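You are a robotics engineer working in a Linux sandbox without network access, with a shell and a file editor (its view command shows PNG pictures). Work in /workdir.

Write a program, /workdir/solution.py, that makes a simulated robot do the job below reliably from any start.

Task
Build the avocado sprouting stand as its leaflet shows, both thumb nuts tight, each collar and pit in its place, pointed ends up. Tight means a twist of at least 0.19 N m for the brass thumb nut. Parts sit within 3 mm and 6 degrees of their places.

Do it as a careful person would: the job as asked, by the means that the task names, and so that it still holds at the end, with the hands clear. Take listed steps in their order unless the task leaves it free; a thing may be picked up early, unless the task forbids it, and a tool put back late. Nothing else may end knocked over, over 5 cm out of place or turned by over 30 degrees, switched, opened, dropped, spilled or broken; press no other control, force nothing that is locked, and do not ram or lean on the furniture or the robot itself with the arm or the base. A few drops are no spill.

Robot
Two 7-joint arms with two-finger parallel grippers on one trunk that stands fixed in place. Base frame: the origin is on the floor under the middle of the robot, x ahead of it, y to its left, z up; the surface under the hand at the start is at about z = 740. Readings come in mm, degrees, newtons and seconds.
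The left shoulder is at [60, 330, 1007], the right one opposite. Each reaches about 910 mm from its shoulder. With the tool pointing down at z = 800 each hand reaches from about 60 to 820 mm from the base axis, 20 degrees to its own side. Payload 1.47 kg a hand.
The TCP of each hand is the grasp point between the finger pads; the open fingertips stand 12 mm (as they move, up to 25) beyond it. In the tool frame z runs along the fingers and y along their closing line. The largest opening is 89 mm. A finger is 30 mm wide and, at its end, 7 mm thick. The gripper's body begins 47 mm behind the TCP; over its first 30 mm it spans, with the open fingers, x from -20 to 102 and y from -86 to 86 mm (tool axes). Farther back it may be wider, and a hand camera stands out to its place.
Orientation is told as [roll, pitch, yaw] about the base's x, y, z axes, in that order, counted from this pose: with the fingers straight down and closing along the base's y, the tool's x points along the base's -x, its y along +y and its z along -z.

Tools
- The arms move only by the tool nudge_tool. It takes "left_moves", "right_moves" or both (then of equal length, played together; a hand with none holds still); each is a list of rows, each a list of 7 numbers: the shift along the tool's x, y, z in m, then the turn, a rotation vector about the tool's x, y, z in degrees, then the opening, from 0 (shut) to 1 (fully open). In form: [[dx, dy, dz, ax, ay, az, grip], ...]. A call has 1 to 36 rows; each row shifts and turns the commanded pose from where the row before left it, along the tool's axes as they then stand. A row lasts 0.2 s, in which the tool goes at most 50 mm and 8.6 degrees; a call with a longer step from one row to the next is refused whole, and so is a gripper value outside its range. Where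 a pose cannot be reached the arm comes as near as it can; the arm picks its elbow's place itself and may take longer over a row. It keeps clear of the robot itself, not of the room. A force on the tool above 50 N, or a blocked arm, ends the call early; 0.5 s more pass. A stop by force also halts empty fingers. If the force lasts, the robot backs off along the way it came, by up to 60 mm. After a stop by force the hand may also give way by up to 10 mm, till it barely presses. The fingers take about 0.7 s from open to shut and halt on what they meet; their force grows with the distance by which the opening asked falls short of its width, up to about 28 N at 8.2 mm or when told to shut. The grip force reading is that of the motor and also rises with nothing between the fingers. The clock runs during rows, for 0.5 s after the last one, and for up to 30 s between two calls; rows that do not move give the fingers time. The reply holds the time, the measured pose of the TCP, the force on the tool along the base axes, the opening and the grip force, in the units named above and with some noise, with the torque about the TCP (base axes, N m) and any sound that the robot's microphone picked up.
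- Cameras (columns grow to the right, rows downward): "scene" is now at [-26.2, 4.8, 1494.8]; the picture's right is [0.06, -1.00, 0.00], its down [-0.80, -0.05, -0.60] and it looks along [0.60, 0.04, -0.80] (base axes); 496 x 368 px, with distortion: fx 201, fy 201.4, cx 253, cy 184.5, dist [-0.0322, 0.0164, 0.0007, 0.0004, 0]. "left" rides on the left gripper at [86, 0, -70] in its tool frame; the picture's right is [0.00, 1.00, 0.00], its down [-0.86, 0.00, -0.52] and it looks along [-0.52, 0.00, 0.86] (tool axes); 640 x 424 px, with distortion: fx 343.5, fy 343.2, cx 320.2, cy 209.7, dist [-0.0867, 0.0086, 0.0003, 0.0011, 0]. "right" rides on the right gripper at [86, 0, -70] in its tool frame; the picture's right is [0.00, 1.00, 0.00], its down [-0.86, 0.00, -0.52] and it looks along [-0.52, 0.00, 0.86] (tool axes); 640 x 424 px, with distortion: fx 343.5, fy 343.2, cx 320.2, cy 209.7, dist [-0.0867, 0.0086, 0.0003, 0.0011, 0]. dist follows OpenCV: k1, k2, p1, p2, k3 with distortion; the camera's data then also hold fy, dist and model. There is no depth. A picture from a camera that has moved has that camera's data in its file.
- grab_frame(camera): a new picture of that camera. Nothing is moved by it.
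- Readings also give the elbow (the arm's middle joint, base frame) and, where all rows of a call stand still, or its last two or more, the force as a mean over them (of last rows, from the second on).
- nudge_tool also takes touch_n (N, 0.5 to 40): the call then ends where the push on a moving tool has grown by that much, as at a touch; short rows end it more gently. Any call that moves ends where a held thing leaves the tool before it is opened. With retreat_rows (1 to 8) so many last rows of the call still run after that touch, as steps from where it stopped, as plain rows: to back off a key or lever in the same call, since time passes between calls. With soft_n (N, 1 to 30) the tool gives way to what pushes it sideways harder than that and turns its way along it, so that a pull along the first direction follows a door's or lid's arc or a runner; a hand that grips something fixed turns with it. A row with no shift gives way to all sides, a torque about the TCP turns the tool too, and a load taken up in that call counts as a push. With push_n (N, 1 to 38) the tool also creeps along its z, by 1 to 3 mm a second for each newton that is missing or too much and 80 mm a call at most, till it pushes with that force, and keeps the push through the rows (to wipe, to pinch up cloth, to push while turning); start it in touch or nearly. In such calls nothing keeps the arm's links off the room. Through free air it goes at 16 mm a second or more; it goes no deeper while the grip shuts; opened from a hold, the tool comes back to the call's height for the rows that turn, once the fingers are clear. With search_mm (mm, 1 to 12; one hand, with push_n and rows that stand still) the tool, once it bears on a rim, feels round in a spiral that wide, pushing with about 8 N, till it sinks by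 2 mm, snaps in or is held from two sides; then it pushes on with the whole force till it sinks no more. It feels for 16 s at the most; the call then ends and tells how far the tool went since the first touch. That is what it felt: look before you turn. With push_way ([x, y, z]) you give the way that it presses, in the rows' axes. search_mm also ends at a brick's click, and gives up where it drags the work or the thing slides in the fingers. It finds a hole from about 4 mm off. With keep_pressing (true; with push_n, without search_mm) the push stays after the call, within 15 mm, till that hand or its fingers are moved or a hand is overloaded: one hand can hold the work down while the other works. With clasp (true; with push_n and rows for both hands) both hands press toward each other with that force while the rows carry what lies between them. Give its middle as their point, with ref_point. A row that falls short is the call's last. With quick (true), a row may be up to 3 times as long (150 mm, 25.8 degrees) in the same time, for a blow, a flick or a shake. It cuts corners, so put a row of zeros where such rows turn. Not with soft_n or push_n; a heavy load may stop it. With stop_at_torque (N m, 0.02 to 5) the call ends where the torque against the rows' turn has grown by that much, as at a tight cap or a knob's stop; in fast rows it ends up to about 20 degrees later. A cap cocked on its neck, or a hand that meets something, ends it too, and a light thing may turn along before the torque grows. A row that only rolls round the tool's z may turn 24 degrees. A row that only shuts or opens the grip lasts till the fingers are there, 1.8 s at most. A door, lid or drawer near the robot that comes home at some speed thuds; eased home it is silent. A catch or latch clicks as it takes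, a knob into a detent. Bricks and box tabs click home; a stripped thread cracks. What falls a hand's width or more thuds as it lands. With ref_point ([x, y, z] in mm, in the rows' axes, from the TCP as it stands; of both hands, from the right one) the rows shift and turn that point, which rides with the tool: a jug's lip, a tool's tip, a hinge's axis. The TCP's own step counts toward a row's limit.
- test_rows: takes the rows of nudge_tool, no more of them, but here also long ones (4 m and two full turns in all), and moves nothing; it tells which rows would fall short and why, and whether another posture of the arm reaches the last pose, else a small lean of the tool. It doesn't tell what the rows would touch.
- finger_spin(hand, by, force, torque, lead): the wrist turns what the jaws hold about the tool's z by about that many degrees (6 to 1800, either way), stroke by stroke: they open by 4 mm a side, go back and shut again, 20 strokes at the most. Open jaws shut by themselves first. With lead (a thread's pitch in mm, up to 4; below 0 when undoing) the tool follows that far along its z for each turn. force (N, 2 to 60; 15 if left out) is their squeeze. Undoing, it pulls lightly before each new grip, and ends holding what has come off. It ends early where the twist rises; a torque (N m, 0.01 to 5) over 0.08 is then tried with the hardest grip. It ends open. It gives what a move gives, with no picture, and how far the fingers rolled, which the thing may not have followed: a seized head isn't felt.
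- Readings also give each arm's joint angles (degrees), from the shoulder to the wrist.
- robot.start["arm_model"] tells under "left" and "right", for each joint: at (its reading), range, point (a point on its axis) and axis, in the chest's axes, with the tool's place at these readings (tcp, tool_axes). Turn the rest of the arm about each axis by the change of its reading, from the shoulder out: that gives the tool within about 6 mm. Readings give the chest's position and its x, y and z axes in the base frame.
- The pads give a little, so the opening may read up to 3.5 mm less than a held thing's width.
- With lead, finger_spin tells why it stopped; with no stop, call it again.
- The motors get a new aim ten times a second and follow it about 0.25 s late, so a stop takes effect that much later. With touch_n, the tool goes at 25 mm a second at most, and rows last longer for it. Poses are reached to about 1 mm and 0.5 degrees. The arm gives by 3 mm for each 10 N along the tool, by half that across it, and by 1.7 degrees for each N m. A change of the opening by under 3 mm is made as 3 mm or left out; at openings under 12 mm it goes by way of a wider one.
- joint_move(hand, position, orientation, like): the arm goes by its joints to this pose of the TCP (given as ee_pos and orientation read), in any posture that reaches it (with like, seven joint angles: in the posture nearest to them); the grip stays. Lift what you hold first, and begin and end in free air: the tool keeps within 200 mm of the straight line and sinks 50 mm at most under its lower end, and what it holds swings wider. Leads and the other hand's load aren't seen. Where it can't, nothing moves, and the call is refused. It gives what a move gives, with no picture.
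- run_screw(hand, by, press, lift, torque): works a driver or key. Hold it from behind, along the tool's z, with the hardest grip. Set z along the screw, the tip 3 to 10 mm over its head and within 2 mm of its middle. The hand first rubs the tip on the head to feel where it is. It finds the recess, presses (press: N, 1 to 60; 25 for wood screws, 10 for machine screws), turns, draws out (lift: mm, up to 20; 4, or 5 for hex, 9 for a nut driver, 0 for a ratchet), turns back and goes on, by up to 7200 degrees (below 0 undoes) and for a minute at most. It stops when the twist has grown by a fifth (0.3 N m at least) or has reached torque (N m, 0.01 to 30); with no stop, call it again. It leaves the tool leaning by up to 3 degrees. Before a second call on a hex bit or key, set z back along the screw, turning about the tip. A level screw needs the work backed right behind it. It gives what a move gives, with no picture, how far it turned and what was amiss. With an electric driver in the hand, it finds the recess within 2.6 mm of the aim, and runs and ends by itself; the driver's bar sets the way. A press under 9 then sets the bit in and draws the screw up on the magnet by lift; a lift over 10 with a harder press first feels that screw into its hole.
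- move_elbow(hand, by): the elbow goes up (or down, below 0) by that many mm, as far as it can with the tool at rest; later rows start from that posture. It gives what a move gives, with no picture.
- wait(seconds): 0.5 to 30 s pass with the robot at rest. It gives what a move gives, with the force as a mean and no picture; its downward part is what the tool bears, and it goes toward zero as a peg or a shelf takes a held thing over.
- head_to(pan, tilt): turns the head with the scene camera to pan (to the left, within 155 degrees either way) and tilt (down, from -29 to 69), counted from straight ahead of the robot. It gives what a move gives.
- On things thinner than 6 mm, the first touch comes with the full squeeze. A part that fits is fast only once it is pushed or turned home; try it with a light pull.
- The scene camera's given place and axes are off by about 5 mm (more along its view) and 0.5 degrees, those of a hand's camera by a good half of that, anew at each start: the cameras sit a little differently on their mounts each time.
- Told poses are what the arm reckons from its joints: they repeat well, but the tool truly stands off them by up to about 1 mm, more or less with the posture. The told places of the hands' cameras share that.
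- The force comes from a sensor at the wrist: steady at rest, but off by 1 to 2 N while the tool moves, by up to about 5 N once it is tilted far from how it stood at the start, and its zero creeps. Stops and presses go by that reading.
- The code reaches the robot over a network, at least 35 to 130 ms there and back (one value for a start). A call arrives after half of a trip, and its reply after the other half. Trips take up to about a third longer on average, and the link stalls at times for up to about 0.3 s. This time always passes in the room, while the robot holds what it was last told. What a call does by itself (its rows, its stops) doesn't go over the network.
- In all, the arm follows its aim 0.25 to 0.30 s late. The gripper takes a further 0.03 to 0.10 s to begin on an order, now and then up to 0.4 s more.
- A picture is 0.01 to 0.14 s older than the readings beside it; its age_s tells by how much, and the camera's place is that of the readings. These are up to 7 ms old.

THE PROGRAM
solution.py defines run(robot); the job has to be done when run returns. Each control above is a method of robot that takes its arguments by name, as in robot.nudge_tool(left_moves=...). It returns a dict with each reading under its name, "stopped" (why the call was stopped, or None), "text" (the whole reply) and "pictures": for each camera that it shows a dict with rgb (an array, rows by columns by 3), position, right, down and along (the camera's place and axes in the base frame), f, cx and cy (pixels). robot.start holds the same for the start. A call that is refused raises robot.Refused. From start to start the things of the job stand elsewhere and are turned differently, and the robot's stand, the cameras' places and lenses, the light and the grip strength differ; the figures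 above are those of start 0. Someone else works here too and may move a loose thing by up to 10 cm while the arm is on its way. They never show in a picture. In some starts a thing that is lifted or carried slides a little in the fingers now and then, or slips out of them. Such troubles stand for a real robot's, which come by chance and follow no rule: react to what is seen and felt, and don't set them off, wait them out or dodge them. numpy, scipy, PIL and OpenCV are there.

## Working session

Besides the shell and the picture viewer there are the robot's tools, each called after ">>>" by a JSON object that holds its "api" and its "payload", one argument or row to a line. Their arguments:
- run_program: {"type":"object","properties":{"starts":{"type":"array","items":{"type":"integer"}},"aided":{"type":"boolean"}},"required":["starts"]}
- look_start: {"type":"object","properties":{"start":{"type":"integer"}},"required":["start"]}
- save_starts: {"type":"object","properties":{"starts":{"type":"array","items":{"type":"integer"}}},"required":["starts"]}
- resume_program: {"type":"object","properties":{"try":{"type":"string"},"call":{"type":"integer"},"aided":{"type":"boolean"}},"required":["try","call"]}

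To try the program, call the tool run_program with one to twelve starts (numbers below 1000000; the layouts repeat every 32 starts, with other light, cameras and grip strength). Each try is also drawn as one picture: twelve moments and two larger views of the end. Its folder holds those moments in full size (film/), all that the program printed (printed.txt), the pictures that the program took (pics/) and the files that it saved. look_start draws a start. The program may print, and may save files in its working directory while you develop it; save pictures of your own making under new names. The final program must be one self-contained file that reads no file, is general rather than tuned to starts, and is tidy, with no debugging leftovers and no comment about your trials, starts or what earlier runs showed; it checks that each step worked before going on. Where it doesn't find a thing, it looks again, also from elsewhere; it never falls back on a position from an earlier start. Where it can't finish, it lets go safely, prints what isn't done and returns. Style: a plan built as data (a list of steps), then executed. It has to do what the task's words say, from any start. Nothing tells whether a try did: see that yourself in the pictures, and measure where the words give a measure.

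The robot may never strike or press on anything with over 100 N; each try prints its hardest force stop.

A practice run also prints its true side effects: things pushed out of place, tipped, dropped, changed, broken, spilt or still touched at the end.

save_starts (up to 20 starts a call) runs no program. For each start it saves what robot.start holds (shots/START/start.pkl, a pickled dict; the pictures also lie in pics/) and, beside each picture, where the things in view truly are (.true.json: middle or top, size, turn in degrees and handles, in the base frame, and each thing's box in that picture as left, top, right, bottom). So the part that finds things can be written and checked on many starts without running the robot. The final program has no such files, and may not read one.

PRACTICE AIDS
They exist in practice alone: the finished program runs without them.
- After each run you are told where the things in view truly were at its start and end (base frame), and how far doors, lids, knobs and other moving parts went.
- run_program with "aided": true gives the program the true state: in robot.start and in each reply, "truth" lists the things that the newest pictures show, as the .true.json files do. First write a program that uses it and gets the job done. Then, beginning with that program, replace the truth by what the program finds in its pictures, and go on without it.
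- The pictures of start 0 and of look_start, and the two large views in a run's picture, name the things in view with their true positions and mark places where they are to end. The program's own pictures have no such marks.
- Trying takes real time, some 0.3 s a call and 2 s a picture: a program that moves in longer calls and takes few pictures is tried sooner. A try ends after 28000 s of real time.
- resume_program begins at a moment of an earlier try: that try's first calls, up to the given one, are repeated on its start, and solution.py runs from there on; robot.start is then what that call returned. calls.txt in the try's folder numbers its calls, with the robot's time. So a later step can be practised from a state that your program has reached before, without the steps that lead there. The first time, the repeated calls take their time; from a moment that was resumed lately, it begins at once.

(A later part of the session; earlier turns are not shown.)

```bash
cd /workdir && cat src/60_scene.py
```

```text
# ---------------------------------------------------------------- what stands where


class Thing:
    """Something on the table; a part has a goal in the base's frame once it is built in."""

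    def __init__(self, kind, pose):
        self.kind, self.pose, self.home = kind, pose, pose
        self.goal = None
        self.doubtful = False
        self.bounded = None

    @property
    def movable(self):
        return self.goal is None and self.kind in STOCK

    def bounds(self):
        """The lowest and highest corner of a box around each of its solids."""
        if self.bounded is not self.pose:
            corners = [moved(self.pose, solid.corners) for solid in self.kind.solids]
            self.boxes, self.bounded = [(points.min(0), points.max(0)) for points in corners], self.pose
        return self.boxes


class Scene:
    def __init__(self, places=()):
        self.places = places
        self.things = []
        self.base = None
        self.table = None
        self.clutter = np.zeros((0, 2))

    def add(self, kind, pose):
        self.things.append(Thing(kind, pose))
        return self.things[-1]

    def loose(self, kind):
        return [thing for thing in self.things if thing.kind is kind and thing.goal is None]

    def riders(self, board):
        """The things that are built into the base or stand in the rack."""
        if board is self.base:
            return [thing for thing in self.things if thing.goal is not None]
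        return [thing for thing in self.things if thing is not board and board.kind is RACK
                and RACK.solids[0].distance(thing.pose[None, :3, 3], board.pose) < -2]

    def forget(self, part):
        """Drop a thing from the scene. With one that stands in the rack, the rack and all in it go: it may have been shifted."""
        loads = [[rack, *self.riders(rack)] for rack in self.loose(RACK)]
        for thing in next((load for load in loads if part in load), [part]):
            self.things.remove(thing)

    def carry(self, thing, pose):
        """Give a thing a new pose; all that rides on it goes along."""
        change = pose @ inverse(thing.pose)
        for rider in self.riders(thing):
            rider.pose = change @ rider.pose
        thing.pose = pose

    @contextlib.contextmanager
    def carried(self, board, pose):
        """The scene as it would be with a board at another pose."""
        poses = {thing: thing.pose for thing in self.things}
        self.carry(board, pose)
        try:
            yield
        finally:
            for thing, before in poses.items():
                thing.pose = before

    def boards(self, part):
        """The boards near a part that can be slid away from it."""
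        near = self.distances(moved(part.pose, [(0, 0, part.kind.middle)]), part, 110.0)
        return [thing for thing, distance in near.items() if thing.kind in (BASE, RACK) and 0 < distance < 110]

    @contextlib.contextmanager
    def filled(self, places):
        """The scene as it will be once these places are filled."""
        things, self.things = self.things, list(self.things)
        for place in places:
            for part in self.loose(place.kind)[:1]:
                self.things.remove(part)
            self.add(place.kind, self.base.pose @ place.goal).goal = place.goal
        try:
            yield
        finally:
            self.things = things

    def distances(self, points, without=None, within=25.0):
        """How far the points keep from each thing that is near them."""
        x, y, z = np.ascontiguousarray(points.T)
        least, most = points.min(0) - within, points.max(0) + within
        result = {}
        for thing in self.things:
            for solid, (low, high) in zip(thing.kind.solids, thing.bounds()) if thing is not without else ():
                if (high > least).all() and (low < most).all():
                    near = ((z < high[2] + within) & (x > low[0] - within) & (x < high[0] + within)
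                            & (y > low[1] - within) & (y < high[1] + within))
                    if near.any():
                        result[thing] = min(result.get(thing, within), solid.distance(points[near], thing.pose))
        return result

    def clearance(self, points, without=None):
        return min([points[:, 2].min() - TABLE, 25.0, *self.distances(points, without).values()])

    def headroom(self, forearm, without=None):
        """How far a forearm at this pose keeps from all things."""
        corners = moved(forearm, FOREARM.corners)
        least, most = corners.min(0) - 25, corners.max(0) + 25
        return min([25.0] + [FOREARM.distance(moved(thing.pose, thing.kind.cloud), forearm) for thing in self.things
                             if thing is not without and any((high > least).all() and (low < most).all() for low, high in thing.bounds())])

    def inland(self, points):
        """How far the points keep from the table's edge."""
        return min(cv2.pointPolygonTest(self.table, tuple(map(float, point[:2])), True) for point in points)

    def neighbours(self, poses, without):
        """The loose parts near any of these poses, the nearest first."""
        near = self.distances(np.array([pose[:3, 3] + 30 * UP for pose in poses]), without, 130.0)
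        return sorted((thing for thing, distance in near.items() if thing.movable and distance < 130), key=near.get)

    def views(self, pictures, subject, reach=150):
        """The pictures, for finding a thing near where it is known to be."""
        own = (BASE, RAIL) if subject is self.base else ()
        screens = [thing for thing in self.things if thing is not subject and gap(thing.pose, subject.pose) < 400
                   and not (thing.kind in own and thing.goal is not None)]
        return Views(pictures, *[(middle - reach, middle + reach) for middle in subject.pose[:2, 3]], screens)

    def built(self, kind):
        return [thing for thing in self.things if thing.kind is kind and thing.goal is not None]

    def occupant(self, place):
        return next((thing for thing in self.things if thing.goal is place.goal), None)

    def search(self, views, kind, *supposed):
        """The likeliest pose of a part that may have fallen anywhere, also onto the stand or into it, as (pose, merit)."""
        seats = [self.base.pose @ place.goal for place in self.places if place.kind.layer == kind.layer and not self.occupant(place)]
        for thing in self.things:
            misleading = thing.movable or thing.kind.layer == kind.layer or kind is STAKE
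            if misleading and not any(thing.pose is pose for pose in supposed):
                views.hide(thing.kind.shape(thing.pose))
        self.keep_on_table(views)
        poses = [*supposed, *seats, *views.resting_poses(kind, TABLE)]
        views.keep_within(moved(self.base.pose, BASE.solids[0].corners[:4])[:, :2], -5)
        for level in (BASE_HEIGHT, RAIL_TOP)[:1 + len(self.built(RAIL))]:
            poses += views.resting_poses(kind, TABLE + level)
        return views.likeliest(kind, poses)

    def missing(self, kind):
        return STOCK.get(kind, 1) - sum(thing.kind is kind for thing in self.things)

    def incomplete(self):
        return any(self.missing(kind) > 0 for kind in STOCK)

    def chart(self, pictures):
        """The pictures, for finding things on the table's top in front of the leaflet."""
        views = Views(pictures)
        if self.base is None:
            self.table = views.table_top()
        self.keep_on_table(views)
        for pose in views.find_leaflet() if self.missing(LEAFLET) else ():
            self.add(LEAFLET, pose)
            self.keep_on_table(views)
        return views

    def keep_on_table(self, views):
        views.keep_within(self.table, -15)
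        for leaflet in self.loose(LEAFLET):
            views.hide(LEAFLET.shape(leaflet.pose))
            views.keep_off(leaflet.pose, (-215, 215), (15, 400))

    def take_stock(self, pictures, mirages=None):
        """Find all that is not known yet. Gives the new parts.

        A later search, which is told what has proved false, also looks for parts that have fallen over.
        """
        views, known = self.chart(pictures), len(self.things)
        for thing in self.things:
            if thing.kind is not REST:
                views.hide(thing.kind.shape(thing.pose))

        def note(kind, search):
            for pose in search(self.missing(kind)) if self.missing(kind) > 0 else ():
                if not any(other.kind is kind and gap(pose, other.pose) < 15 for other in mirages or ()):
                    self.add(kind, pose)
                    if kind is not RACK:
                        views.hide(kind.shape(pose))

        def in_rack(kind, seat):
            seats = [frame((*moved(rack.pose, RACK_SEATS[seat])[:2], TABLE + RACK_SEATS[seat][2])) for rack in self.loose(RACK)]
            return best_of([Views(pictures).fit(kind, pose, (10, 10, 0.01, 0.01, 0.01, 10)) for pose in seats], 0.3)

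        note(RAIL, lambda count: views.find_rail())
        note(POST, lambda count: views.find(POST, TABLE + HOLDER_FLOOR, count))
        posts = [post.pose for post in self.loose(POST)]
        if len(posts) == 2 and gap(*posts) < 65:
            note(HOLDER, lambda count: [flat(*(posts[0] + posts[1])[:2, 3] / 2, TABLE, heading(posts[1][:3, 3] - posts[0][:3, 3]))])
        note(RACK, lambda count: views.find_rack())
        for name in ("bare", "sprouted"):
            note(PITS[name], lambda count: in_rack(PITS[name], name))
        note(STAKE, lambda count: in_rack(STAKE, "stake"))
        for rack in self.loose(RACK):
            views.hide(RACK.shape(rack.pose))
        note(PITS["leafy"], lambda count: best_of(views.lying_poses(PITS["leafy"]), 0.2))
        for kind in COLLARS.values():
            note(kind, lambda count: views.find(kind))
        note(NUT, lambda count: views.find(NUT, count=count))
        note(REST, lambda count: views.find(REST, yaws=BOARD_YAWS))
        note(VASE, lambda count: views.find(VASE, count=count))
        for kind in () if mirages is None else STOCK:
            note(kind, lambda count: best_of([self.search(self.chart(pictures), kind)], 0.6))
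        for rest in self.loose(REST):
            views.hide(REST.shape(rest.pose))
        self.clutter = views.clutter()
        return [thing for thing in self.things[known:] if thing.movable]
```

```bash
cd /workdir && cat src/70_planning.py
```

```text
# ---------------------------------------------------------------- planning

TIP_IN_VIEW = (-20, -10, 0, 10, 20, 30, 40, 60)


def grip_on(kind, pitch, along=0.0, lying=False):
    """The tool's pose in a part's frame when it holds the part with this pitch."""
    cos, sin = math.cos(math.radians(pitch)), abs(math.sin(math.radians(pitch)))
    aside = -np.clip(pitch / 4, -7, 7) if kind.height < 30 else 0.0
    if lying:
        along += math.copysign(max(0.0, 10 * sin + 15 * cos + 0.5 - kind.width / 2), pitch)
    turn = tool_turn(0, pitch)
    return frame((along, 0, kind.low + 10 * cos + (15 - abs(aside)) * sin) - turn @ (aside, 0, finger_reach(kind.width) - 10), turn)


def pinch_on(kind, pitch, aside, inset, skew=0.0):
    """Like grip_on, with the part's middle this far from the pads' centre line and from their end."""
    turn = rotation((skew, 0, 0)) @ tool_turn(0, pitch)
    return frame((0, 0, kind.middle) - turn @ (aside, 0, finger_reach(kind.width) - 1.5 - inset), turn)


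def either_way(sizes):
    return [value for size in sizes for value in sorted({size, -size}, reverse=True)]


def cheapest(options):
    return min(filter(None, options), key=lambda option: option.cost, default=None)


def tightness(distances):
    """What it costs to pass things at these distances."""
    return sum((12 - room) ** 2 / 10 + 20 / room - 20 / 12 if room >= 0.5 else math.inf for room in distances if room < 12)


class Grip:
    """A way to hold a part: the tool's pose in the part's frame, the turns about its axis to try and a cost of its own."""

    def __init__(self, tool, turns, cost=0.0):
        self.tool, self.turns, self.cost = tool, turns, cost


@functools.lru_cache(maxsize=None)
def grips(kind, posture):
    """The grips on a part that stands (posture 0), lies (1) or is upside down (2)."""
    if kind in (RAIL, RACK, BASE):
        return [Grip(flat(0, 0, higher, turn) @ grip_on(kind, pitch, along), (0,), abs(along) / 4 + 10 * higher)
                for higher in (0, 2) for along in either_way((0, 20, 39) if kind is RAIL else (0, 20, 40, 60, 80))
                for pitch in (0, 15, -15) for turn in (0, 180)]
    turns = range(0, 360, 90 if kind.sides else 10 if posture == 1 else 15)
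    pitches = (60, 50, 70, 40, 80) if posture else (0, 10, 20, 30, 40)
    if kind.layer == "pit":
        pitches = (*pitches, 100, 110, 120, 130, 140, 150) if posture else (40, 50, 60, 70) if kind is PITS["leafy"] else pitches
        behind_leaves = (40, 50) if kind is PITS["leafy"] else ()
        return [Grip(pinch_on(kind, pitch, -np.sign(pitch * (90 - abs(pitch))) * (15 - inset), inset, skew), turns,
                     cost + abs(skew) + 40 * (pitch in behind_leaves) + 5 * (pitch < 10))
                for inset, skews, cost in ((2.7, (0,), 0), (1.2, (0,), 20), (2.7, (15, 30), 10), (-0.3, (0,), 50))
                for skew in either_way(skews) if posture or not skew for pitch in either_way(pitches)]
    if posture and kind.height < 30:
        return [Grip(pinch_on(kind, pitch, aside, 3.0), turns, abs(aside)) for aside in either_way((0, 4, 8, 11))
                for pitch in either_way((55, 60, 35, 30) if posture == 1 else (150, 145, 125, 120))]
    if kind is STAKE:
        return [Grip(grip_on(kind, pitch, lying=lying), turns, 10 * lying + 50 * (pitch not in TIP_IN_VIEW))
                for lying in (False, True)[posture > 0:] for pitch in either_way(range(30 * lying, 71, 10))]
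    return [Grip(grip_on(kind, pitch, lying=posture > 0), turns) for pitch in either_way(pitches)]


class Stance:
    """One way for a hand to be at a part: the tool's pose, how wide the fingers are and which way they leave."""

    def __init__(self, cost, turn, tool, opening, way):
        self.cost, self.turn, self.tool, self.opening, self.way = cost, turn, tool, opening, way


class Move:
    """How one hand takes a part up and sets it down, in its place (final) or on the table."""

    def __init__(self, part, goal, hand, grip, pick, place):
        self.part, self.goal, self.hand, self.grip, self.pick, self.place = part, goal, hand, grip, pick, place
        self.cost = grip.cost + pick.cost + place.cost
        self.final = True


class Planner:
    EASY = 70.0
    HOPELESS = 170.0

    def __init__(self, scene, hands):
        self.scene, self.hands = scene, hands
        self.answers = {}

    def rise(self, part, pose):
        """How far a part has to go up from a pose to be free."""
        cloud = moved(pose, part.kind.core)
        return next((z for z in range(10, 130, 4) if self.scene.clearance(cloud + z * UP, part) > 8), 130)

    def in_the_way(self, part, pose):
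        """The loose parts that lie in or over a part's room at this pose."""
        cloud = moved(pose, part.kind.core) + np.arange(8, 90, 8)[:, None, None] * UP
        return [thing for thing, distance in self.scene.distances(cloud.reshape(-1, 3), part).items()
                if distance < -1 and thing.movable and thing.pose[2, 3] > pose[2, 3] - thing.kind.width
                and not (part.kind is RAIL and thing.kind in COLLARS.values())]

    def crowding(self, part, pose, tool, opening, way):
        """What it costs to bring the gripper this way to this pose and to close it there."""
        points = moved(tool, gripper_cloud(round(opening))) + np.array([0, 12, 30, 60])[:, None, None] * way
        room = [3 * (points[0, :, 2].min() - TABLE - 1)]
        if room[0] > 0.5:
            room += [distance - 2 * (thing.goal is None and distance < 12)
                     for thing, distance in self.scene.distances(points.reshape(-1, 3), part, 12.0).items()]
        if part.kind is PITS["leafy"]:
            room.append(part.kind.solids[-1].distance(points.reshape(-1, 3), pose))
        if part.kind.height > 60:
            room.append(part.kind.solids[-1 - (part.kind is PITS["leafy"])].distance(
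                points[:, -len(GRIPPER_BODY):].reshape(-1, 3), pose) + 4)
        if min(room) < 0.5 or self.scene.clearance(moved(tool, gripper_cloud(round(part.kind.width))), part) < -0.6:
            return math.inf
        return tightness(room)

    def reachable(self, hand, pose, grip, rise):
        """The turns in which a hand can hold a part at this pose and lift it, each as (effort, turn, tool), the easiest first."""
        options = []
        for turn in grip.turns:
            tool = pose @ flat(0, 0, 0, turn) @ grip.tool
            slant = angle_between(tool[:3, 2], -UP)
            if slant < (82 if tool[2, 3] > TABLE + 150 else 72):
                spare, twist = hand.spare_reach(shifted(tool, rise * UP)), abs(hand.twist(tool))
                if spare > 4 and twist < (150 if slant < 25 else 110):
                    options.append(((slant / 12) ** 2 + (twist / 60) ** 2 + 60 / spare, turn, tool))
        return sorted(options, key=lambda option: option[0])

    def stance(self, hand, part, pose, grip, rise, limit):
        """The best stance of a hand at a part in this pose that costs less than limit, or None."""
        question = hand, part, pose.tobytes(), grip, tuple(thing.pose.tobytes() for thing in self.scene.things if thing is not part)
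        tried, best = self.answers.get(question, (0.0, None))
        if not best and limit > tried:
            bound = limit
            for effort, turn, tool in self.reachable(hand, pose, grip, rise):
                effort += tightness([self.scene.headroom(hand.forearm(tool), part)]) if effort < bound - 0.5 else 0.0
                for room, narrowness in ((22, 0), (12, 3)):
                    opening = min(part.kind.width + room, FULL_OPENING)
                    for way in (UP, -tool[:3, 2])[:1 + (tool[2, 2] > -0.99)]:
                        if effort + narrowness < bound - 0.5:
                            cost = effort + narrowness + self.crowding(part, pose, tool, opening, way)
                            if cost < bound:
                                best, bound = Stance(cost, turn, tool, opening, way), cost
            self.answers[question] = limit, best
        return best if best and best.cost < limit else None

    def transfer(self, part, goal, upright_tool=False, limit=HOPELESS):
        """The best way to take a part from where it is to a goal with one hand, or None."""
        if self.in_the_way(part, part.pose) or self.in_the_way(part, goal):
            return None
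        rises = self.rise(part, part.pose), self.rise(part, goal)
        best = None
        for grip in grips(part.kind, round(tilt(part.pose) / 90)):
            usable = tilt(goal) > 45 or grip.tool[2, 2] < (-0.999 if upright_tool else -0.1) and abs(grip.tool[2, 1]) < 0.1
            for hand in self.hands if usable else ():
                pick = self.stance(hand, part, part.pose, grip, rises[0], limit - grip.cost)
                place = pick and self.stance(hand, part, goal, grip, rises[1], limit - grip.cost - pick.cost)
                if place:
                    best = Move(part, goal, hand, grip, pick, place)
                    limit = best.cost
        return best

    def hardship(self, part, limit=HOPELESS):
        """What it costs at the least to take a part up; the limit if that is not less."""
        rise = self.rise(part, part.pose)
        for grip in () if self.in_the_way(part, part.pose) else grips(part.kind, round(tilt(part.pose) / 90)):
            for hand in self.hands:
                stance = self.stance(hand, part, part.pose, grip, rise, limit - grip.cost)
                limit = grip.cost + stance.cost if stance else limit
        return limit

    def can_be_taken(self, part, limit=HOPELESS):
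        return self.hardship(part, limit) < limit

    def shove(self, board, measure, worth):
        """The slide of a board that brings a measure of hardship lowest, if that is under worth; or None."""
        start, load = board.pose, [board, *self.scene.riders(board)]
        cloud = moved(start, board.kind.solids[0].cloud(5))
        present = self.scene.distances(cloud, board)
        best = None
        for length, way in itertools.product((SHOVE / 2, SHOVE), range(0, 360, 30)):
            step = length * compass(way)
            goal = shifted(start, step)
            swept = self.scene.distances(np.vstack([cloud + step * share for share in (0.25, 0.5, 0.75, 1)]), board)
            if (gap(goal, board.home) < SHOVE + 1 and self.scene.inland(goal[None, :3, 3]) > 50
                    and all(room > min(present.get(thing, 4), 4) - 0.5 for thing, room in swept.items() if thing not in load)):
                with self.scene.carried(board, goal):
                    rest = measure(worth) + length / 4 + max(0.0, 150 - self.scene.inland(goal[None, :3, 3])) / 5
                move = rest < worth and self.slide(board, goal)
                if move:
                    best, worth, move.final, move.cost = move, rest, False, move.cost + rest
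        return best

    def slide(self, board, goal):
        """The best way to grip a board and slide it to a goal, or None."""
        best, limit = None, self.HOPELESS
        for grip in grips(board.kind, 0):
            for hand in self.hands:
                pick = self.stance(hand, board, board.pose, grip, 0, limit - grip.cost)
                with self.scene.carried(board, goal):
                    place = pick and self.stance(hand, board, goal, grip, 0, limit - grip.cost - pick.cost)
                if place:
                    best = Move(board, goal, hand, grip, pick, place)
                    limit = best.cost
        return best

    def free_spots(self, part, shun=()):
        """Poses on the open table, far from those to shun, where a part can be set down; the roomiest first."""
        poses = [flat(0, 0, 0, heading(part.pose[:, 0]))]
        if not part.kind.stands or tilt(part.pose) > 135:
            poses = [flat(0, 0, 0, yaw) @ part.kind.lying() for yaw in range(0, 360, 45)]
        lift = TURNING_ROOM if tilt(part.pose) > 45 and part.kind.height < 30 else 0.0
        spots = []
        for x in range(360, 721, 40):
            for y in range(-400, 401, 40):
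                bare = (np.linalg.norm(self.scene.clutter - (x, y), axis=1) > 90).all()
                for pose in poses if bare and all(gap(frame((x, y, 0)), other) > 150 for other in shun) else ():
                    pose = shifted(pose, (x, y, TABLE + lift))
                    cloud = moved(pose, part.kind.cloud)
                    room = min([self.scene.inland(cloud[::5]) - 30, 70, *self.scene.distances(cloud, part, 70.0).values()])
                    if room > 15:
                        spots.append((pose, room - math.hypot(x - 500, y) / 12))
        return [pose for pose, _ in sorted(spots, key=second, reverse=True)]

    def aside(self, part, onward, shun=(), limit=math.inf):
        """A move to a free spot on the table, with the cost of going on from there; None if that is not under the limit."""
        start, found, least = part.pose, [], self.hardship(part) + 20
        for spot in self.free_spots(part, shun)[:120] if least < min(limit, self.HOPELESS) else ():
            part.pose = spot
            rest = onward()
            part.pose = start
            move = rest is not None and self.transfer(part, spot, limit=min(limit - rest - 20, self.HOPELESS))
            if move:
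                move.final, move.cost = False, move.cost + rest + 20
            if move or rest is not None and least + rest > limit - 20:
                found.append(move)
            if len(found) > 5 or move and move.cost < self.EASY:
                break
        return cheapest(found)

    def unblocked(self, parts, own_move, places=(), depth=2):
        """The best move that one of these parts has or, if it has no good one, the move of a thing that is in its way."""
        best = cheapest(map(own_move, parts))
        for part in parts if depth and (not best or best.cost > 2 * self.EASY) else ():
            for other in self.scene.neighbours((part.pose, *places), part)[:4]:
                self.scene.things.remove(other)
                freed = own_move(part)
                self.scene.things.append(other)
                if freed and (not best or freed.cost + 40 < best.cost):
                    shun = part.pose, freed.goal, self.scene.base.pose
                    best = cheapest([best, self.unblocked([other], lambda thing: self.aside(thing, lambda: freed.cost, shun),
                                                          depth=0 if best else depth - 1)])
            present = self.hardship(part)
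            for board in self.scene.boards(part) if present > self.EASY and (not best or best.part is part) else ():
                best = self.shove(board, lambda limit: self.hardship(part, limit), present - 30) or best
        return best

    def next_move(self, parts, goal, upright_tool):
        """The move that best brings one of these parts nearer to the goal, straight or by way of the table."""

        def straight(part):
            move = self.transfer(part, goal, upright_tool)
            return move and move.cost

        def own_move(part):
            if tilt(part.pose) > 135:
                return self.aside(part, lambda: self.EASY / 2 if self.can_be_taken(part) else None)
            move = self.transfer(part, goal, upright_tool)
            if move and move.cost < self.EASY or self.in_the_way(part, goal):
                return move
            return self.aside(part, lambda: straight(part), limit=move.cost if move else math.inf) or move

        self.answers.clear()
        return cheapest(self.transfer(part, goal, upright_tool, self.EASY) for part in parts) or self.unblocked(parts, own_move, (goal,))

    def room_making(self, places):
        """A move for a part that the growing stand would hem in, or None."""
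        base = self.scene.base
        self.answers.clear()

        def remoteness(_):
            tools = [base.pose @ place.goal @ frame((0, 0, 30), TOOL_DOWN) for place in places if place.kind is NUT]
            return 4 * max(0.0, 40 - min(max(hand.spare_reach(tool) for hand in self.hands) for tool in tools))

        nearer = remoteness(0) > 120 and self.shove(base, remoteness, remoteness(0))
        if nearer:
            return nearer
        for part in [thing for thing in self.scene.things if thing.movable]:
            first = next(index for index, place in enumerate(places) if place.kind is part.kind)

            def onward():
                with self.scene.filled(places[:first]):
                    move = self.transfer(part, base.pose @ places[first].goal, part.kind is NUT)
                return move and move.cost

            cloud = moved(part.pose, part.kind.cloud)
            if BASE.solids[0].distance(cloud, base.pose) < 90:
                with self.scene.filled(places[:first]):
                    free = self.can_be_taken(part, self.EASY / 2) and STAND_ROOM.distance(cloud, base.pose) > 0
                move = not free and self.unblocked([part], lambda thing: self.aside(thing, onward))
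                if move:
                    return move
        return None

    def route(self, hand, goal):
        """Poses that take a hand, with what it holds, to a goal over all that is in the way."""
        cloud = np.vstack([gripper_cloud(width) for width in {round(hand.opening), round(hand.opening if hand.part else hand.asked)}])
        if hand.part:
            cloud = np.vstack([cloud, moved(hand.hold, hand.part.kind.cloud)])

        def clearance(pose):
            return min(self.scene.clearance(moved(pose, cloud), hand.part), self.scene.headroom(hand.forearm(pose), hand.part) + 8)

        start = hand.aim
        ends = [min(16.0, clearance(pose) - 1) for pose in (start, goal)]
        lowest = max(start[2, 3], goal[2, 3])
        best = None
        for height in np.arange(lowest, max(1200, lowest + 1), 25):
            for retreat, inward in ((0, 0), (120, 0), (-70, 0), (0, 45)):
                above = [hand.within_reach(shifted(pose, (-back, 0, height - pose[2, 3])), 15 * (height > pose[2, 3]))
                         for pose, back in ((start, 0), (goal, inward))]
                middle = shifted(hand.line(*above, count=2)[0], (-retreat, 0, 0))
                corners = [start, above[0], hand.within_reach(hand.clear_of_shoulder(middle), 15), above[1], goal]
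                legs = [hand.leg(a, b, 15.0) for a, b in zip(corners, corners[1:])]
                slack = math.inf
                for leg, need in zip(legs, (ends[0], 16.0, 16.0, ends[1])):
                    for pose in leg:
                        slack = min(slack, clearance(pose) - need)
                        if best and slack <= best[0]:
                            break
                if not best or slack > best[0]:
                    best = slack, corners
                if slack >= 0:
                    return hand.through(corners)
        if best[0] < -12:
            raise Trouble("there is no free way for the hand")
        return hand.through(best[1])
```

```bash
cd /workdir && cat src/75_looking.py
```

```text
# ---------------------------------------------------------------- getting about and looking

SIDE_VIEWS = (-110, 110)


class Lookout:
    """Moves the hands over the table and keeps the scene up to date with their cameras."""

    def __init__(self, robot, places):
        self.link = Link(robot)
        self.hands = [Hand(self.link, "left", 1), Hand(self.link, "right", -1)]
        self.scene = Scene(places)
        self.planner = Planner(self.scene, self.hands)
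        self.shifts = itertools.cycle(((-40, 60), (40, -50), (0, 0), (-90, -40), (20, 110)))

    def lose(self, part, why):
        if part is self.scene.base:
            part.doubtful = True
        else:
            self.scene.forget(part)
        return Trouble(why)

    def check_grip(self, hand, stopped=None):
        if hand.part and (hand.opening < hand.asked + 2.5 or "left the tool" in (stopped or "")):
            part, hand.part, hand.way_out = hand.part, None, UP
            raise self.lose(part, "the part slipped out of the fingers")

    def travel(self, hand, goal):
        stopped = hand.play(self.planner.route(hand, goal))
        self.check_grip(hand, stopped)
        miss = as_six(inverse(goal) @ hand.pose)
        if stopped or np.linalg.norm(miss[:3]) > 6 or np.linalg.norm(miss[3:]) > 3:
            hand.strained = True
            raise Trouble(f"the {hand.name} hand did not get to its pose ({stopped or 'out of reach'})")

    def park(self, hand):
        if gap(hand.aim, hand.parking) > 20:
            self.travel(hand, hand.parking)

    def go(self, hand, goal):
        """Take a hand to a pose by a free way, with the other hand out of it."""
        self.park(self.hands[hand is self.hands[0]])
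        if hand.cramped() and not hand.part:
            hand.play(self.planner.route(hand, hand.rest))
            hand.reset()
        self.travel(hand, goal)

    def look_from(self, hand, tool):
        """A picture from this pose, or from as near as the arm and the things around allow."""
        hand.asked = FULL_OPENING
        tool = hand.within_reach(tool, 20)
        while min(self.scene.clearance(moved(tool, gripper_cloud(round(FULL_OPENING)))), self.scene.headroom(hand.forearm(tool))) < 18:
            tool = hand.within_reach(shifted(tool, 10 * UP), 20)
        self.go(hand, tool)
        return hand.picture()

    def look_around(self, hand, point, twists, pitch=0.0):
        """Pictures from several sides, with the fingers over a point."""
        ahead = heading(point - hand.shoulder) + 180
        twists = sorted(twists, reverse=hand.twist(hand.aim) > 0)
        return [self.look_from(hand, frame(point, tool_turn(ahead + twist, pitch))) for twist in twists]

    def nearer_hand(self, point):
        """The hand that is nearer to a point; one that is out of its parking place counts as a little nearer."""
        return min(self.hands, key=lambda hand: np.linalg.norm(point - hand.shoulder) - 40 * (gap(hand.aim, hand.parking) > 20))

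    def look_over(self, part):
        """Pictures of a part from above and from several sides."""
        cloud = moved(part.pose, part.kind.cloud)
        point = np.r_[cloud[:, :2].mean(0), cloud[:, 2].max() + 60]
        return self.look_around(self.nearer_hand(point), point, (-100, 0, 100))

    def look_aslant(self, pit):
        """Pictures of a seated pit from its sides, which show how it leans. The fingers stay above any leaves."""
        point = moved(pit.pose, (0, 0, PIT_BELLY)) + (135 if pit.kind is PITS["leafy"] else 50) * UP
        return self.look_around(self.nearer_hand(point), point, SIDE_VIEWS, -20)

    def overview(self, shift=(0, 0)):
        """Pictures straight down on the whole table."""
        turn = tool_turn(180, 31)
        return [self.look_from(hand, frame((x + shift[0], (y + shift[1]) * hand.side, 1150) - turn @ CAMERA_SEAT, turn))
                for hand in self.hands for x, y in ((450, 330), (740, 330), (690, 50), (450, 50))]

    def find_base(self):
        """Look over the table, from other places each time, till the stand's base shows. Gives its pose and the pictures."""
        for shift in ((0, 0), *itertools.islice(self.shifts, 3)):
            pictures = self.overview(shift)
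            for pose in self.scene.chart(pictures).find_base():
                return flat(*pose[:2, 3], TABLE, heading(pose[:, 0])), pictures
        raise Trouble("the stand's base is not in sight")

    def survey(self):
        """Find the stand's base, calibrate the cameras on it and find the parts."""
        for hand in self.hands:
            hand.set_opening(FULL_OPENING)
            hand.reset()
        base, pictures = self.find_base()
        around = [picture for hand in self.hands[::-1]
                  for picture in self.look_around(hand, np.r_[base[:2, 3], 985], (-135, -45, 45, 135))]
        base, agreement = calibrate(around + pictures[2:4] + pictures[6:8], [hand.mount for hand in self.hands], base)
        if agreement < 0.5:
            raise Trouble("the cameras' views of the base do not agree")
        for hand in self.hands:
            hand.aim = hand.pose
        for picture in pictures:
            picture.recalibrated()
        self.scene.base = self.scene.add(BASE, Views(pictures + around).facing(BASE, base))
        self.scene.take_stock(pictures + around)

    def look_for(self, kind):
        """Look over the table again if any part is missing, and go on from other places till one of this kind is found."""
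        mirages = []
        for part in [thing for thing in self.scene.things if thing.doubtful]:
            self.examine(part)
        for _ in range(4):
            if self.scene.incomplete():
                found = self.scene.take_stock(self.overview(next(self.shifts)), mirages)
                mirages += [part for part in found if not self.examine(part)]
            if self.scene.loose(kind):
                return
        raise Trouble("the part is nowhere in sight")

    def examine(self, part):
        """Find out from close by how a part lies that may have fallen or rolled; forget it if it isn't there."""
        pose, merit = self.scene.search(self.scene.views(self.look_over(part), part), part.kind, part.pose)
        if merit < SEEN:
            self.scene.things.remove(part)
        else:
            part.pose, part.doubtful = pose, False
        return merit >= SEEN

    def look_at(self, hand, part):
        """Measure a loose part from where the hand is. Gives how far it is from where it was thought to be, or None if unseen."""
        kind, picture = part.kind, hand.picture()
        leeway = 0.02 if kind is not RAIL and tilt(part.pose) < 2 else 1.5 if kind is RAIL or kind.layer == "pit" else 0.4
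        pose, merit = self.scene.views([picture], part).study(kind, part.pose, (6, 6, leeway, leeway, leeway, 4))
        if merit < SEEN:
            return None
        shift = float(np.linalg.norm(moved(pose, (0, 0, kind.middle)) - moved(part.pose, (0, 0, kind.middle))))
        if shift > 5 or not picture.flat:
            self.scene.carry(part, pose)
        return shift

    def measure_stand(self, pictures):
        """Take a new measure of the stand. Gives whether the pictures show it near where it was."""
        base = self.scene.base
        kind = STAND if self.scene.built(RAIL) else BASE
        pose, agreement = self.scene.views(pictures, base).measure(kind, base.pose, (2, 2, 0.01, 0.01, 0.01, 0.8))
        if agreement > 0.5 and (gap(pose, base.pose) > 5 or not pictures[0].flat):
            self.scene.carry(base, pose)
        return agreement > 0.5

    def find_stand(self):
        """Look for the stand after it has been shifted."""
        base = self.scene.base
        if not self.measure_stand(self.look_over(base)):
            pose, _ = self.find_base()
            self.scene.carry(base, max((pose, pose @ flat(0, 0, 0, 180)), key=lambda trial: trial[:3, 0] @ base.pose[:3, 0]))
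            if not self.measure_stand(self.look_over(base)):
                raise Trouble("the stand is not in sight")

    def measure_collar(self, pit_place, pictures):
        """The seat that a pit's collar offers, as the pictures show it."""
        collar = min((thing for thing in self.scene.things if thing.kind in COLLARS.values()),
                     key=lambda thing: gap(thing.pose, self.scene.base.pose @ pit_place))
        upright = flat(*collar.pose[:2, 3], TABLE + COLLAR_Z)
        pose, agreement = self.scene.views(pictures, collar).measure(collar.kind, upright, (1.5, 1.5, 0.02, 0.02, 0.02, 1))
        if agreement > 0.4:
            depth = unit(pictures[0].pose[:3, 2] * (1, 1, 0)) * pictures[0].flat
            collar.pose = shifted(pose, depth * (depth @ (upright - pose)[:3, 3]))
        return frame((*collar.pose[:2, 3], TABLE + PIT_Z), self.scene.base.pose[:3, :3])

    def sits_right(self, part, pictures, lean):
        """Whether the pictures show a built-in part in its place. Its pose is noted if they show it at all."""
        self.measure_stand(pictures)
        views, middle = self.scene.views(pictures, part), (0, 0, part.kind.middle)
        goal = self.measure_collar(part.goal, pictures) if part.kind.layer == "pit" else self.scene.base.pose @ part.goal
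        supposed = frame(goal[:3, 3], swing(part.pose[:3, 2], UP) @ part.pose[:3, :3])
        if part.kind.layer == "pit":
            pose, merit = views.study(part.kind, supposed, (1, 1, 1, 8, 8, 8))
        else:
            pose, merit = views.as_supposed(part.kind, supposed)
        part.pose = pose if merit >= SEEN else part.pose
        return merit >= SEEN and np.linalg.norm(moved(pose, middle) - moved(goal, middle)) < 3 and tilt(pose) < lean

    def confirm(self, part, lean, hand=None):
        """Make sure that a part sits in its place, at first from where a hand is; if it doesn't, it counts as loose again."""
        pit = part.kind.layer == "pit"
        if hand and not pit and self.sits_right(part, [hand.picture()], lean):
            return
        if self.sits_right(part, self.look_aslant(part) if pit else self.look_over(part), lean):
            return
        part.goal, part.doubtful = None, not pit or gap(part.pose, self.scene.base.pose @ part.goal) > 3 or tilt(part.pose) < lean
        raise Trouble("the part does not sit right")
```

```bash
cd /workdir && cat src/80_building.py src/90_plan.py
```

```text
# ---------------------------------------------------------------- handling


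def next_peck(misses):
    """Where a hole most likely is that was expected at the origin and was not hit at these spots."""
    spots = np.dstack(np.meshgrid(*[np.arange(-5, 5.1, 0.25)] * 2))
    chance = (1 + np.sum(spots ** 2, 2) / 3) ** -2.5
    for miss in misses:
        chance *= 1 - 0.85 * np.exp(-(np.linalg.norm(spots - miss, axis=2) / 0.85) ** 4)
    return spots.reshape(-1, 2)[ndimage.gaussian_filter(chance, 2.5).argmax()]


class Builder(Lookout):
    """Carries out the steps with both hands."""

    # ---- taking up

    def grasp(self, move):
        """Look at a thing from close by and close the fingers on it."""
        hand, part, stance, grip = move.hand, move.part, move.pick, move.grip
        hand.asked = stance.opening
        self.go(hand, hand.within_reach(shifted(stance.tool, 55 * stance.way), 3))
        shift = self.look_at(hand, part)
        if shift is None:
            raise self.lose(part, "the part is not where it was seen")
        if shift > 8:
            raise Trouble("the part has shifted")
        tool = part.pose @ flat(0, 0, 0, stance.turn) @ grip.tool
        hand.way_out = stance.way
        hand.move(shifted(tool, 40 * stance.way))
        if hand.move(tool, touch_n=6) and hand.pose[2, 3] > tool[2, 3] + 2 or np.linalg.norm((hand.pose - tool)[:3, 3]) > 5:
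            raise self.lose(part, "the hand met something on the way down")
        if (self.look_at(hand, part) or 0) > 4:
            raise Trouble("the part has shifted")
        hand.set_opening(part.kind.width - 10)
        if not -5 < hand.opening - part.kind.width < 3:
            hand.set_opening(stance.opening)
            raise self.lose(part, "the fingers did not close on the part")

    def take(self, move):
        """Grip a part and see how it lies between the pads."""
        hand, part, stance, grip = move.hand, move.part, move.pick, move.grip
        self.grasp(move)
        pad = hand.pad()
        slip = inverse(pad) @ inverse(hand.pose) @ part.pose @ flat(0, 0, 0, stance.turn) @ grip.tool @ pad
        free = float(part.kind.layer == "pit")
        hand.part, hand.way_out = part, None
        hand.hold = pad @ offset(as_six(slip) * (1, 0, 1, free, 1, free)) @ inverse(pad) @ inverse(grip.tool)
        picture = hand.picture()
        if not picture.flat:
            hand.hold, _ = self.measure_hold(hand, picture, 1.5, 0.05, 0.05)
        hand.first_sight = self.measure_hold(hand, picture, 0.05, 5, 3)[0]
        part.pose = hand.pose @ hand.hold
        hand.origin = part.pose, stance

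    def measure_hold(self, hand, picture, level, down, pitch):
        """Fit the held part to a picture of the hand's own camera, given how far it may have gone between the pads."""
        pad = hand.pad()
        egg = 10.0 if hand.part.kind is PITS["leafy"] else 1.0
        fit = Fit([picture], hand.part.kind.all_edges, lambda x: picture.tool @ pad @ offset(x) @ inverse(pad) @ hand.hold,
                  (level, 0.2, down, 0.15 * egg, pitch, 0.15 * egg)).pin_down(30)
        fit.x *= np.array((1, 0, 1, egg > 1, 1, egg > 1)) * (fit.agreement > 0.25)
        return inverse(picture.tool) @ fit.pose, fit.agreement

    def watch_hold(self, hand, picture):
        """Notice whether the held part has slid in the fingers, by how its picture has changed since it was gripped."""
        cloud = hand.part.kind.cloud
        sunk, agreement = self.measure_hold(hand, picture, 0.05, 5, 3)
        anyhow, better = self.measure_hold(hand, picture, 4, 5, 6)
        if better > agreement + 0.2:
            hand.hold = hand.first_sight = anyhow
        elif np.linalg.norm(moved(sunk, cloud) - moved(hand.first_sight, cloud), axis=1).mean() > 1.2:
            hand.hold, hand.first_sight = sunk @ inverse(hand.first_sight) @ hand.hold, sunk

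    def sight_tip(self, hand, picture, height=None):
        """Swing the held stake about the pads till its tip lies where it shows against the rail, at its height or a known one."""
        pose, pad = picture.tool @ hand.hold, (picture.tool @ hand.pad())[:3, 3]
        ahead = unit((picture.eye - pose[:3, 3]) * (1, 1, 0))
        along, across = np.arange(-30, 24, 0.25), np.arange(-6, 6.1, 0.25)
        pixels = picture.pixels(pose[:3, 3] + along[:, None, None] * ahead + across[:, None] * np.cross(ahead, UP))
        straw = picture.sample(picture.layer("straw"), pixels, -1.0)
        line = straw[:, len(across) // 2]
        end = int(np.argmax(line < 0.13))
        if end > 24 and straw[end - 24:end + 8].min() > -0.5:
            middle = round(np.average(np.arange(len(across)), weights=np.maximum(straw[end - 20] - 0.12, 0)))
            tip = picture.on_level(pixels[end - 8, middle], pose[2, 3] if height is None else height)
            top = moved(pose, (0, 0, (pad - pose[:3, 3]) @ pose[:3, 2]))
            hand.hold = inverse(picture.tool) @ frame(tip, swing(pose[:3, 2], top - tip) @ pose[:3, :3])

    # ---- setting down

    def hover(self, hand, pose, aside=0.0):
        """Carry the held part over a pose and see how it is held by now. Gives the picture."""
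        rise = max(self.planner.rise(hand.part, pose), 20)
        self.go(hand, shifted(pose @ inverse(hand.hold), (-aside, 0, rise)))
        picture = hand.picture()
        if hand.part.kind is not STAKE:
            self.watch_hold(hand, picture)
        return picture

    def lower(self, hand, seat, depth, push, slack=2.5):
        """Lower the held part to its seat and peck about on each rim that it meets. Gives whether it got there."""
        aim, height, misses, pivot = seat, depth, [], None
        for _ in range(16):
            tool = aim @ inverse(hand.hold)
            above = shifted(tool, (height + 4) * UP)
            corner = shifted(hand.aim, (above[2, 3] - hand.aim[2, 3]) * UP) if misses else shifted(above, (hand.aim[2, 3] - above[2, 3]) * UP)
            self.check_grip(hand, hand.play(hand.line(hand.aim, corner, 20.0) + hand.line(corner, above, 20.0)))
            self.check_grip(hand, hand.move(shifted(tool, -6 * UP), 2.0, touch_n=push))
            part = hand.pose @ hand.hold
            before, height = height, part[2, 3] - seat[2, 3]
            if height < slack:
                return True
            if height < before - 12 and hand.part.kind in (VASE, STAKE):
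                misses, pivot = [], moved(part, (0, 0, depth - height - RAIL_THICKNESS / 2))
            if hand.part.kind is STAKE and -2.5 < part[2, 3] - TABLE - RAIL_TOP < 12:
                self.sight_tip(hand, hand.picture(), TABLE + RAIL_TOP)
                part, height = hand.pose @ hand.hold, depth
            misses.append(part[:2, 3] - seat[:2, 3])
            aim = shifted(seat, (*next_peck(misses), 0))
            if pivot is not None:
                aim[:3, :3] = swing(seat[:3, 2], pivot - aim[:3, 3] - height * UP) @ seat[:3, :3]
        return False

    def poise(self, hand, seat):
        """Bring the held pit just over its seat, so exactly that it will not roll as it drops in. Gives whether it got there."""
        tool = shifted(seat, PIT_DROP * UP) @ inverse(hand.hold)
        hand.move(shifted(tool, (hand.aim[2, 3] - tool[2, 3]) * UP))
        touched = hand.move(shifted(tool, 5 * UP), 4.0, touch_n=4)
        self.check_grip(hand, touched)
        for attempt in range(0 if touched else 12):
            self.check_grip(hand, hand.play([shifted(tool, 5 * UP), shifted(tool, 2 * UP), tool]))
            if gap(hand.pose @ hand.hold @ frame((0, 0, PIT_BELLY)), seat) < 0.22 + 0.035 * attempt:
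                return True
        return False

    def let_go(self, hand, stance):
        part, hand.part = hand.part, None
        part.pose = hand.pose @ hand.hold
        hand.set_opening(stance.opening)
        hand.way_out = stance.way
        self.withdraw(hand)

    def withdraw(self, hand):
        if hand.way_out is not None:
            hand.move(hand.within_reach(shifted(hand.aim, 55 * hand.way_out), 3), 20.0)
            hand.way_out = None

    def set_down(self, hand, pose, stance):
        """Put the held part on the table, or back where it came from."""
        part = hand.part
        self.hover(hand, pose)
        depth = self.planner.rise(part, pose) + TURNING_ROOM
        self.lower(hand, shifted(pose, -TURNING_ROOM * UP), depth, 3, slack=TURNING_ROOM + 8)
        self.let_go(hand, stance)
        part.pose = frame((*part.pose[:2, 3], pose[2, 3]), pose[:3, :3])
        part.doubtful = max(tilt(pose), tilt(hand.origin[0])) > 2 or not part.kind.stands

    def tighten(self, hand):
        """Run the held nut down its stud till the twist rises, and let go of it."""
        wrist, nut, tight = hand.joints[6], hand.part, False
        nut.pose, hand.part, hand.way_out, hand.asked = hand.pose @ hand.hold, None, UP, 50
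        for _ in range(5):
            stopped = self.link.call("finger_spin", hand=hand.name, by=1800, force=25, torque=NUT_TORQUE, lead=1.0)["stopped"]
            if stopped:
                tight = "twist" in stopped
                break
        hand.aim = hand.pose
        hand.set_opening(50)
        self.withdraw(hand)
        back = (hand.joints[6] - wrist) * hand.side
        hand.play([hand.aim @ flat(0, 0, 0, back * share) for share in (0.25, 0.5, 0.75, 1)])
        if not tight:
            nut.doubtful = True
            raise Trouble("the nut does not get tight")

    def bring_in(self, move, place):
        """Bring the held part into its place."""
        hand = move.hand

        def seat():
            return self.scene.base.pose @ place.goal @ flat(0, 0, place.thread, move.place.turn)

        for _ in range(3):
            self.pull_out(hand)
            picture = self.hover(hand, seat(), 75.0 * (place.kind is RAIL))
            if not self.measure_stand([picture]):
                self.scene.base.doubtful = True
                raise Trouble("the stand is not where it was")
            if place.kind is STAKE:
                self.sight_tip(hand, picture)
            if place.kind.layer == "pit":
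                if self.poise(hand, self.measure_collar(place.goal, [picture]) @ flat(0, 0, 0, move.place.turn)):
                    return
            elif self.lower(hand, seat(), place.depth, place.push, place.slack):
                return
        raise Trouble("the part does not go into its place")

    def put_in(self, move, place):
        """Put a part in its place, let go of it and see that it sits right. A nut may be on its stud already."""
        hand, part = move.hand, move.part
        self.take(move)
        if np.linalg.norm((part.pose - self.scene.base.pose @ place.goal)[:3, 3]) > place.thread - 1:
            self.bring_in(move, place)
        if place.thread:
            self.tighten(hand)
        else:
            self.let_go(hand, move.place)
        part.goal = place.goal
        self.confirm(part, place.lean, hand)

    def slide(self, move):
        """Grip a board and slide it over the table. What lay against it may roll."""
        hand, board = move.hand, move.part
        step, lying = (move.goal - board.pose)[:3, 3], self.scene.neighbours([board.pose @ frame((x, 0, 0)) for x in (-90, 0, 90)], board)
        self.grasp(move)
        start = hand.pose
        hand.move(shifted(hand.aim, step), 4.0, touch_n=15)
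        self.scene.carry(board, shifted(board.pose, (hand.pose - start)[:3, 3] * (1, 1, 0)))
        for part in lying:
            part.doubtful |= tilt(part.pose) > 45
        hand.set_opening(move.place.opening)
        hand.way_out = move.place.way
        self.withdraw(hand)
        if self.look_at(hand, board) is None:
            raise self.lose(board, "the board is not where it was slid to")

    def put_aside(self, move):
        """Carry out a move that does not end in a place of the stand."""
        if not move.part.movable:
            return self.slide(move)
        self.take(move)
        self.pull_out(move.hand)
        self.set_down(move.hand, move.goal @ flat(0, 0, 0, move.place.turn), move.place)

    def pull_out(self, hand):
        self.check_grip(hand, hand.move(shifted(hand.aim, self.planner.rise(hand.part, hand.pose @ hand.hold) * UP), 12.0))

    def recover(self):
        """Get the hands free; a part that one of them still holds goes back to where it came from."""
        for hand in self.hands:
            if hand.part:
                with contextlib.suppress(Trouble):
                    self.pull_out(hand)
                    self.set_down(hand, *hand.origin)
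            if hand.part:
                hand.move(shifted(hand.aim, (TABLE - moved(hand.pose @ hand.hold, hand.part.kind.cloud)[:, 2].min() - 5) * UP), touch_n=3)
                hand.part.doubtful = True
                self.let_go(hand, hand.origin[1])
            self.withdraw(hand)

    # ---- whole steps

    def persist(self, attempt):
        """Repeat an attempt till it tells that the step is done; after each trouble the hands are freed first."""
        troubles = []
        for _ in range(20):
            try:
                if self.scene.base.doubtful:
                    self.find_stand()
                    self.scene.base.doubtful = False
                if attempt():
                    return
            except Trouble as trouble:
                troubles.append(str(trouble))
                self.recover()
                if len(troubles) > 9 or troubles.count(troubles[-1]) > 5:
                    break
        raise Trouble(troubles[-1] if troubles else "the part is never free to be put in")

    def make_room(self):
        """Put aside the parts that the growing stand would hem in."""

        def attempt():
            self.look_for(self.scene.places[0].kind)
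            move = self.planner.room_making(self.scene.places)
            if move:
                self.put_aside(move)
            return not move

        self.persist(attempt)

    def build_in(self, place):
        """Get a part of the right kind into a place, in as many moves as that takes."""

        def attempt():
            if self.scene.occupant(place):
                self.confirm(self.scene.occupant(place), place.lean)
                return True
            self.look_for(place.kind)
            parts = self.scene.loose(place.kind)
            move = self.planner.next_move(parts, self.scene.base.pose @ place.goal, place.kind is NUT)
            if not move:
                for part in parts:
                    part.doubtful = True
                raise Trouble("no hand can get at the part")
            if move.final:
                self.put_in(move, place)
            else:
                self.put_aside(move)
            return move.final

        self.persist(attempt)

    def check_all(self, places):
        """Look at these places once more and put back in what has come out of its place."""
        for place in places:
            try:
                self.confirm(self.scene.occupant(place), 5.5)
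            except Trouble:
                self.build_in(place)

    def clear_off(self):
        self.recover()
        for hand in self.hands:
            self.park(hand)
# ---------------------------------------------------------------- the plan


class Place:
    """Where a part belongs, in the base's frame.

    depth: how far it goes down from where it can first meet a rim. push: the force that ends its way down.
    slack: how near to its seat it has to get. thread: how much further it is screwed. lean: how aslant it may look there.
    """

    def __init__(self, kind, spot, depth=0.0, push=0.0, slack=2.5, thread=0.0, lean=5.5):
        self.kind, self.goal, self.depth, self.push = kind, frame(spot), depth, push
        self.slack, self.thread, self.lean = slack, thread, lean


ENDS = {"NEW": -POST_X, "IN LEAF": POST_X}
LABELS = {"NEW": -VASE_X, "SPROUTED": 0.0, "IN LEAF": VASE_X}
PIT_PLACES = {f"the {name} pit": Place(kind, (x, 0, PIT_Z), lean=4.3) for (name, kind), x in zip(PITS.items(), LABELS.values())}
PARTS = {
    **{f"the post at the {end} end": Place(POST, (x, 0, BASE_HEIGHT - TENON), TENON, 10) for end, x in ENDS.items()},
    "the rail": Place(RAIL, (0, 0, RAIL_Z), POST_HEIGHT - POST_SHOULDER, 3),
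    **{f"the thumb nut at the {end} end": Place(NUT, (x, 0, RAIL_TOP), 5, 4, thread=THREAD, lean=12) for end, x in ENDS.items()},
    **{f"the vase at {label}": Place(VASE, (x, 0, VASE_Z), RAIL_TOP - VASE_Z, 5) for label, x in LABELS.items()},
    **{f"the {name} collar": Place(kind, (x, 0, COLLAR_Z), SPIGOT + 2, 5) for (name, kind), x in zip(COLLARS.items(), LABELS.values())},
    **PIT_PLACES,
    "the stake": Place(STAKE, (*STAKE_SPOT, STAKE_Z), RAIL_TOP - STAKE_Z, 3, slack=4),
}

PLAN = [
    ("finding the base and the parts", Builder.survey, ()),
    ("making room around the base", Builder.make_room, ()),
    *[(name, Builder.build_in, (place,)) for name, place in PARTS.items()],
    ("the last check", Builder.check_all, (list(PIT_PLACES.values()),)),
]


def run(robot):
    builder = Builder(robot, list(PARTS.values()))
    pending = list(PLAN)
    try:
        while pending:
            _, action, arguments = pending[0]
            action(builder, *arguments)
            pending.pop(0)
        print("The stand is built.")
    except Trouble as trouble:
        print(f"Stopped because {trouble}. Not done: {', '.join(name for name, _, _ in pending)}.")
    finally:
        with contextlib.suppress(Trouble):
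            builder.clear_off()
```

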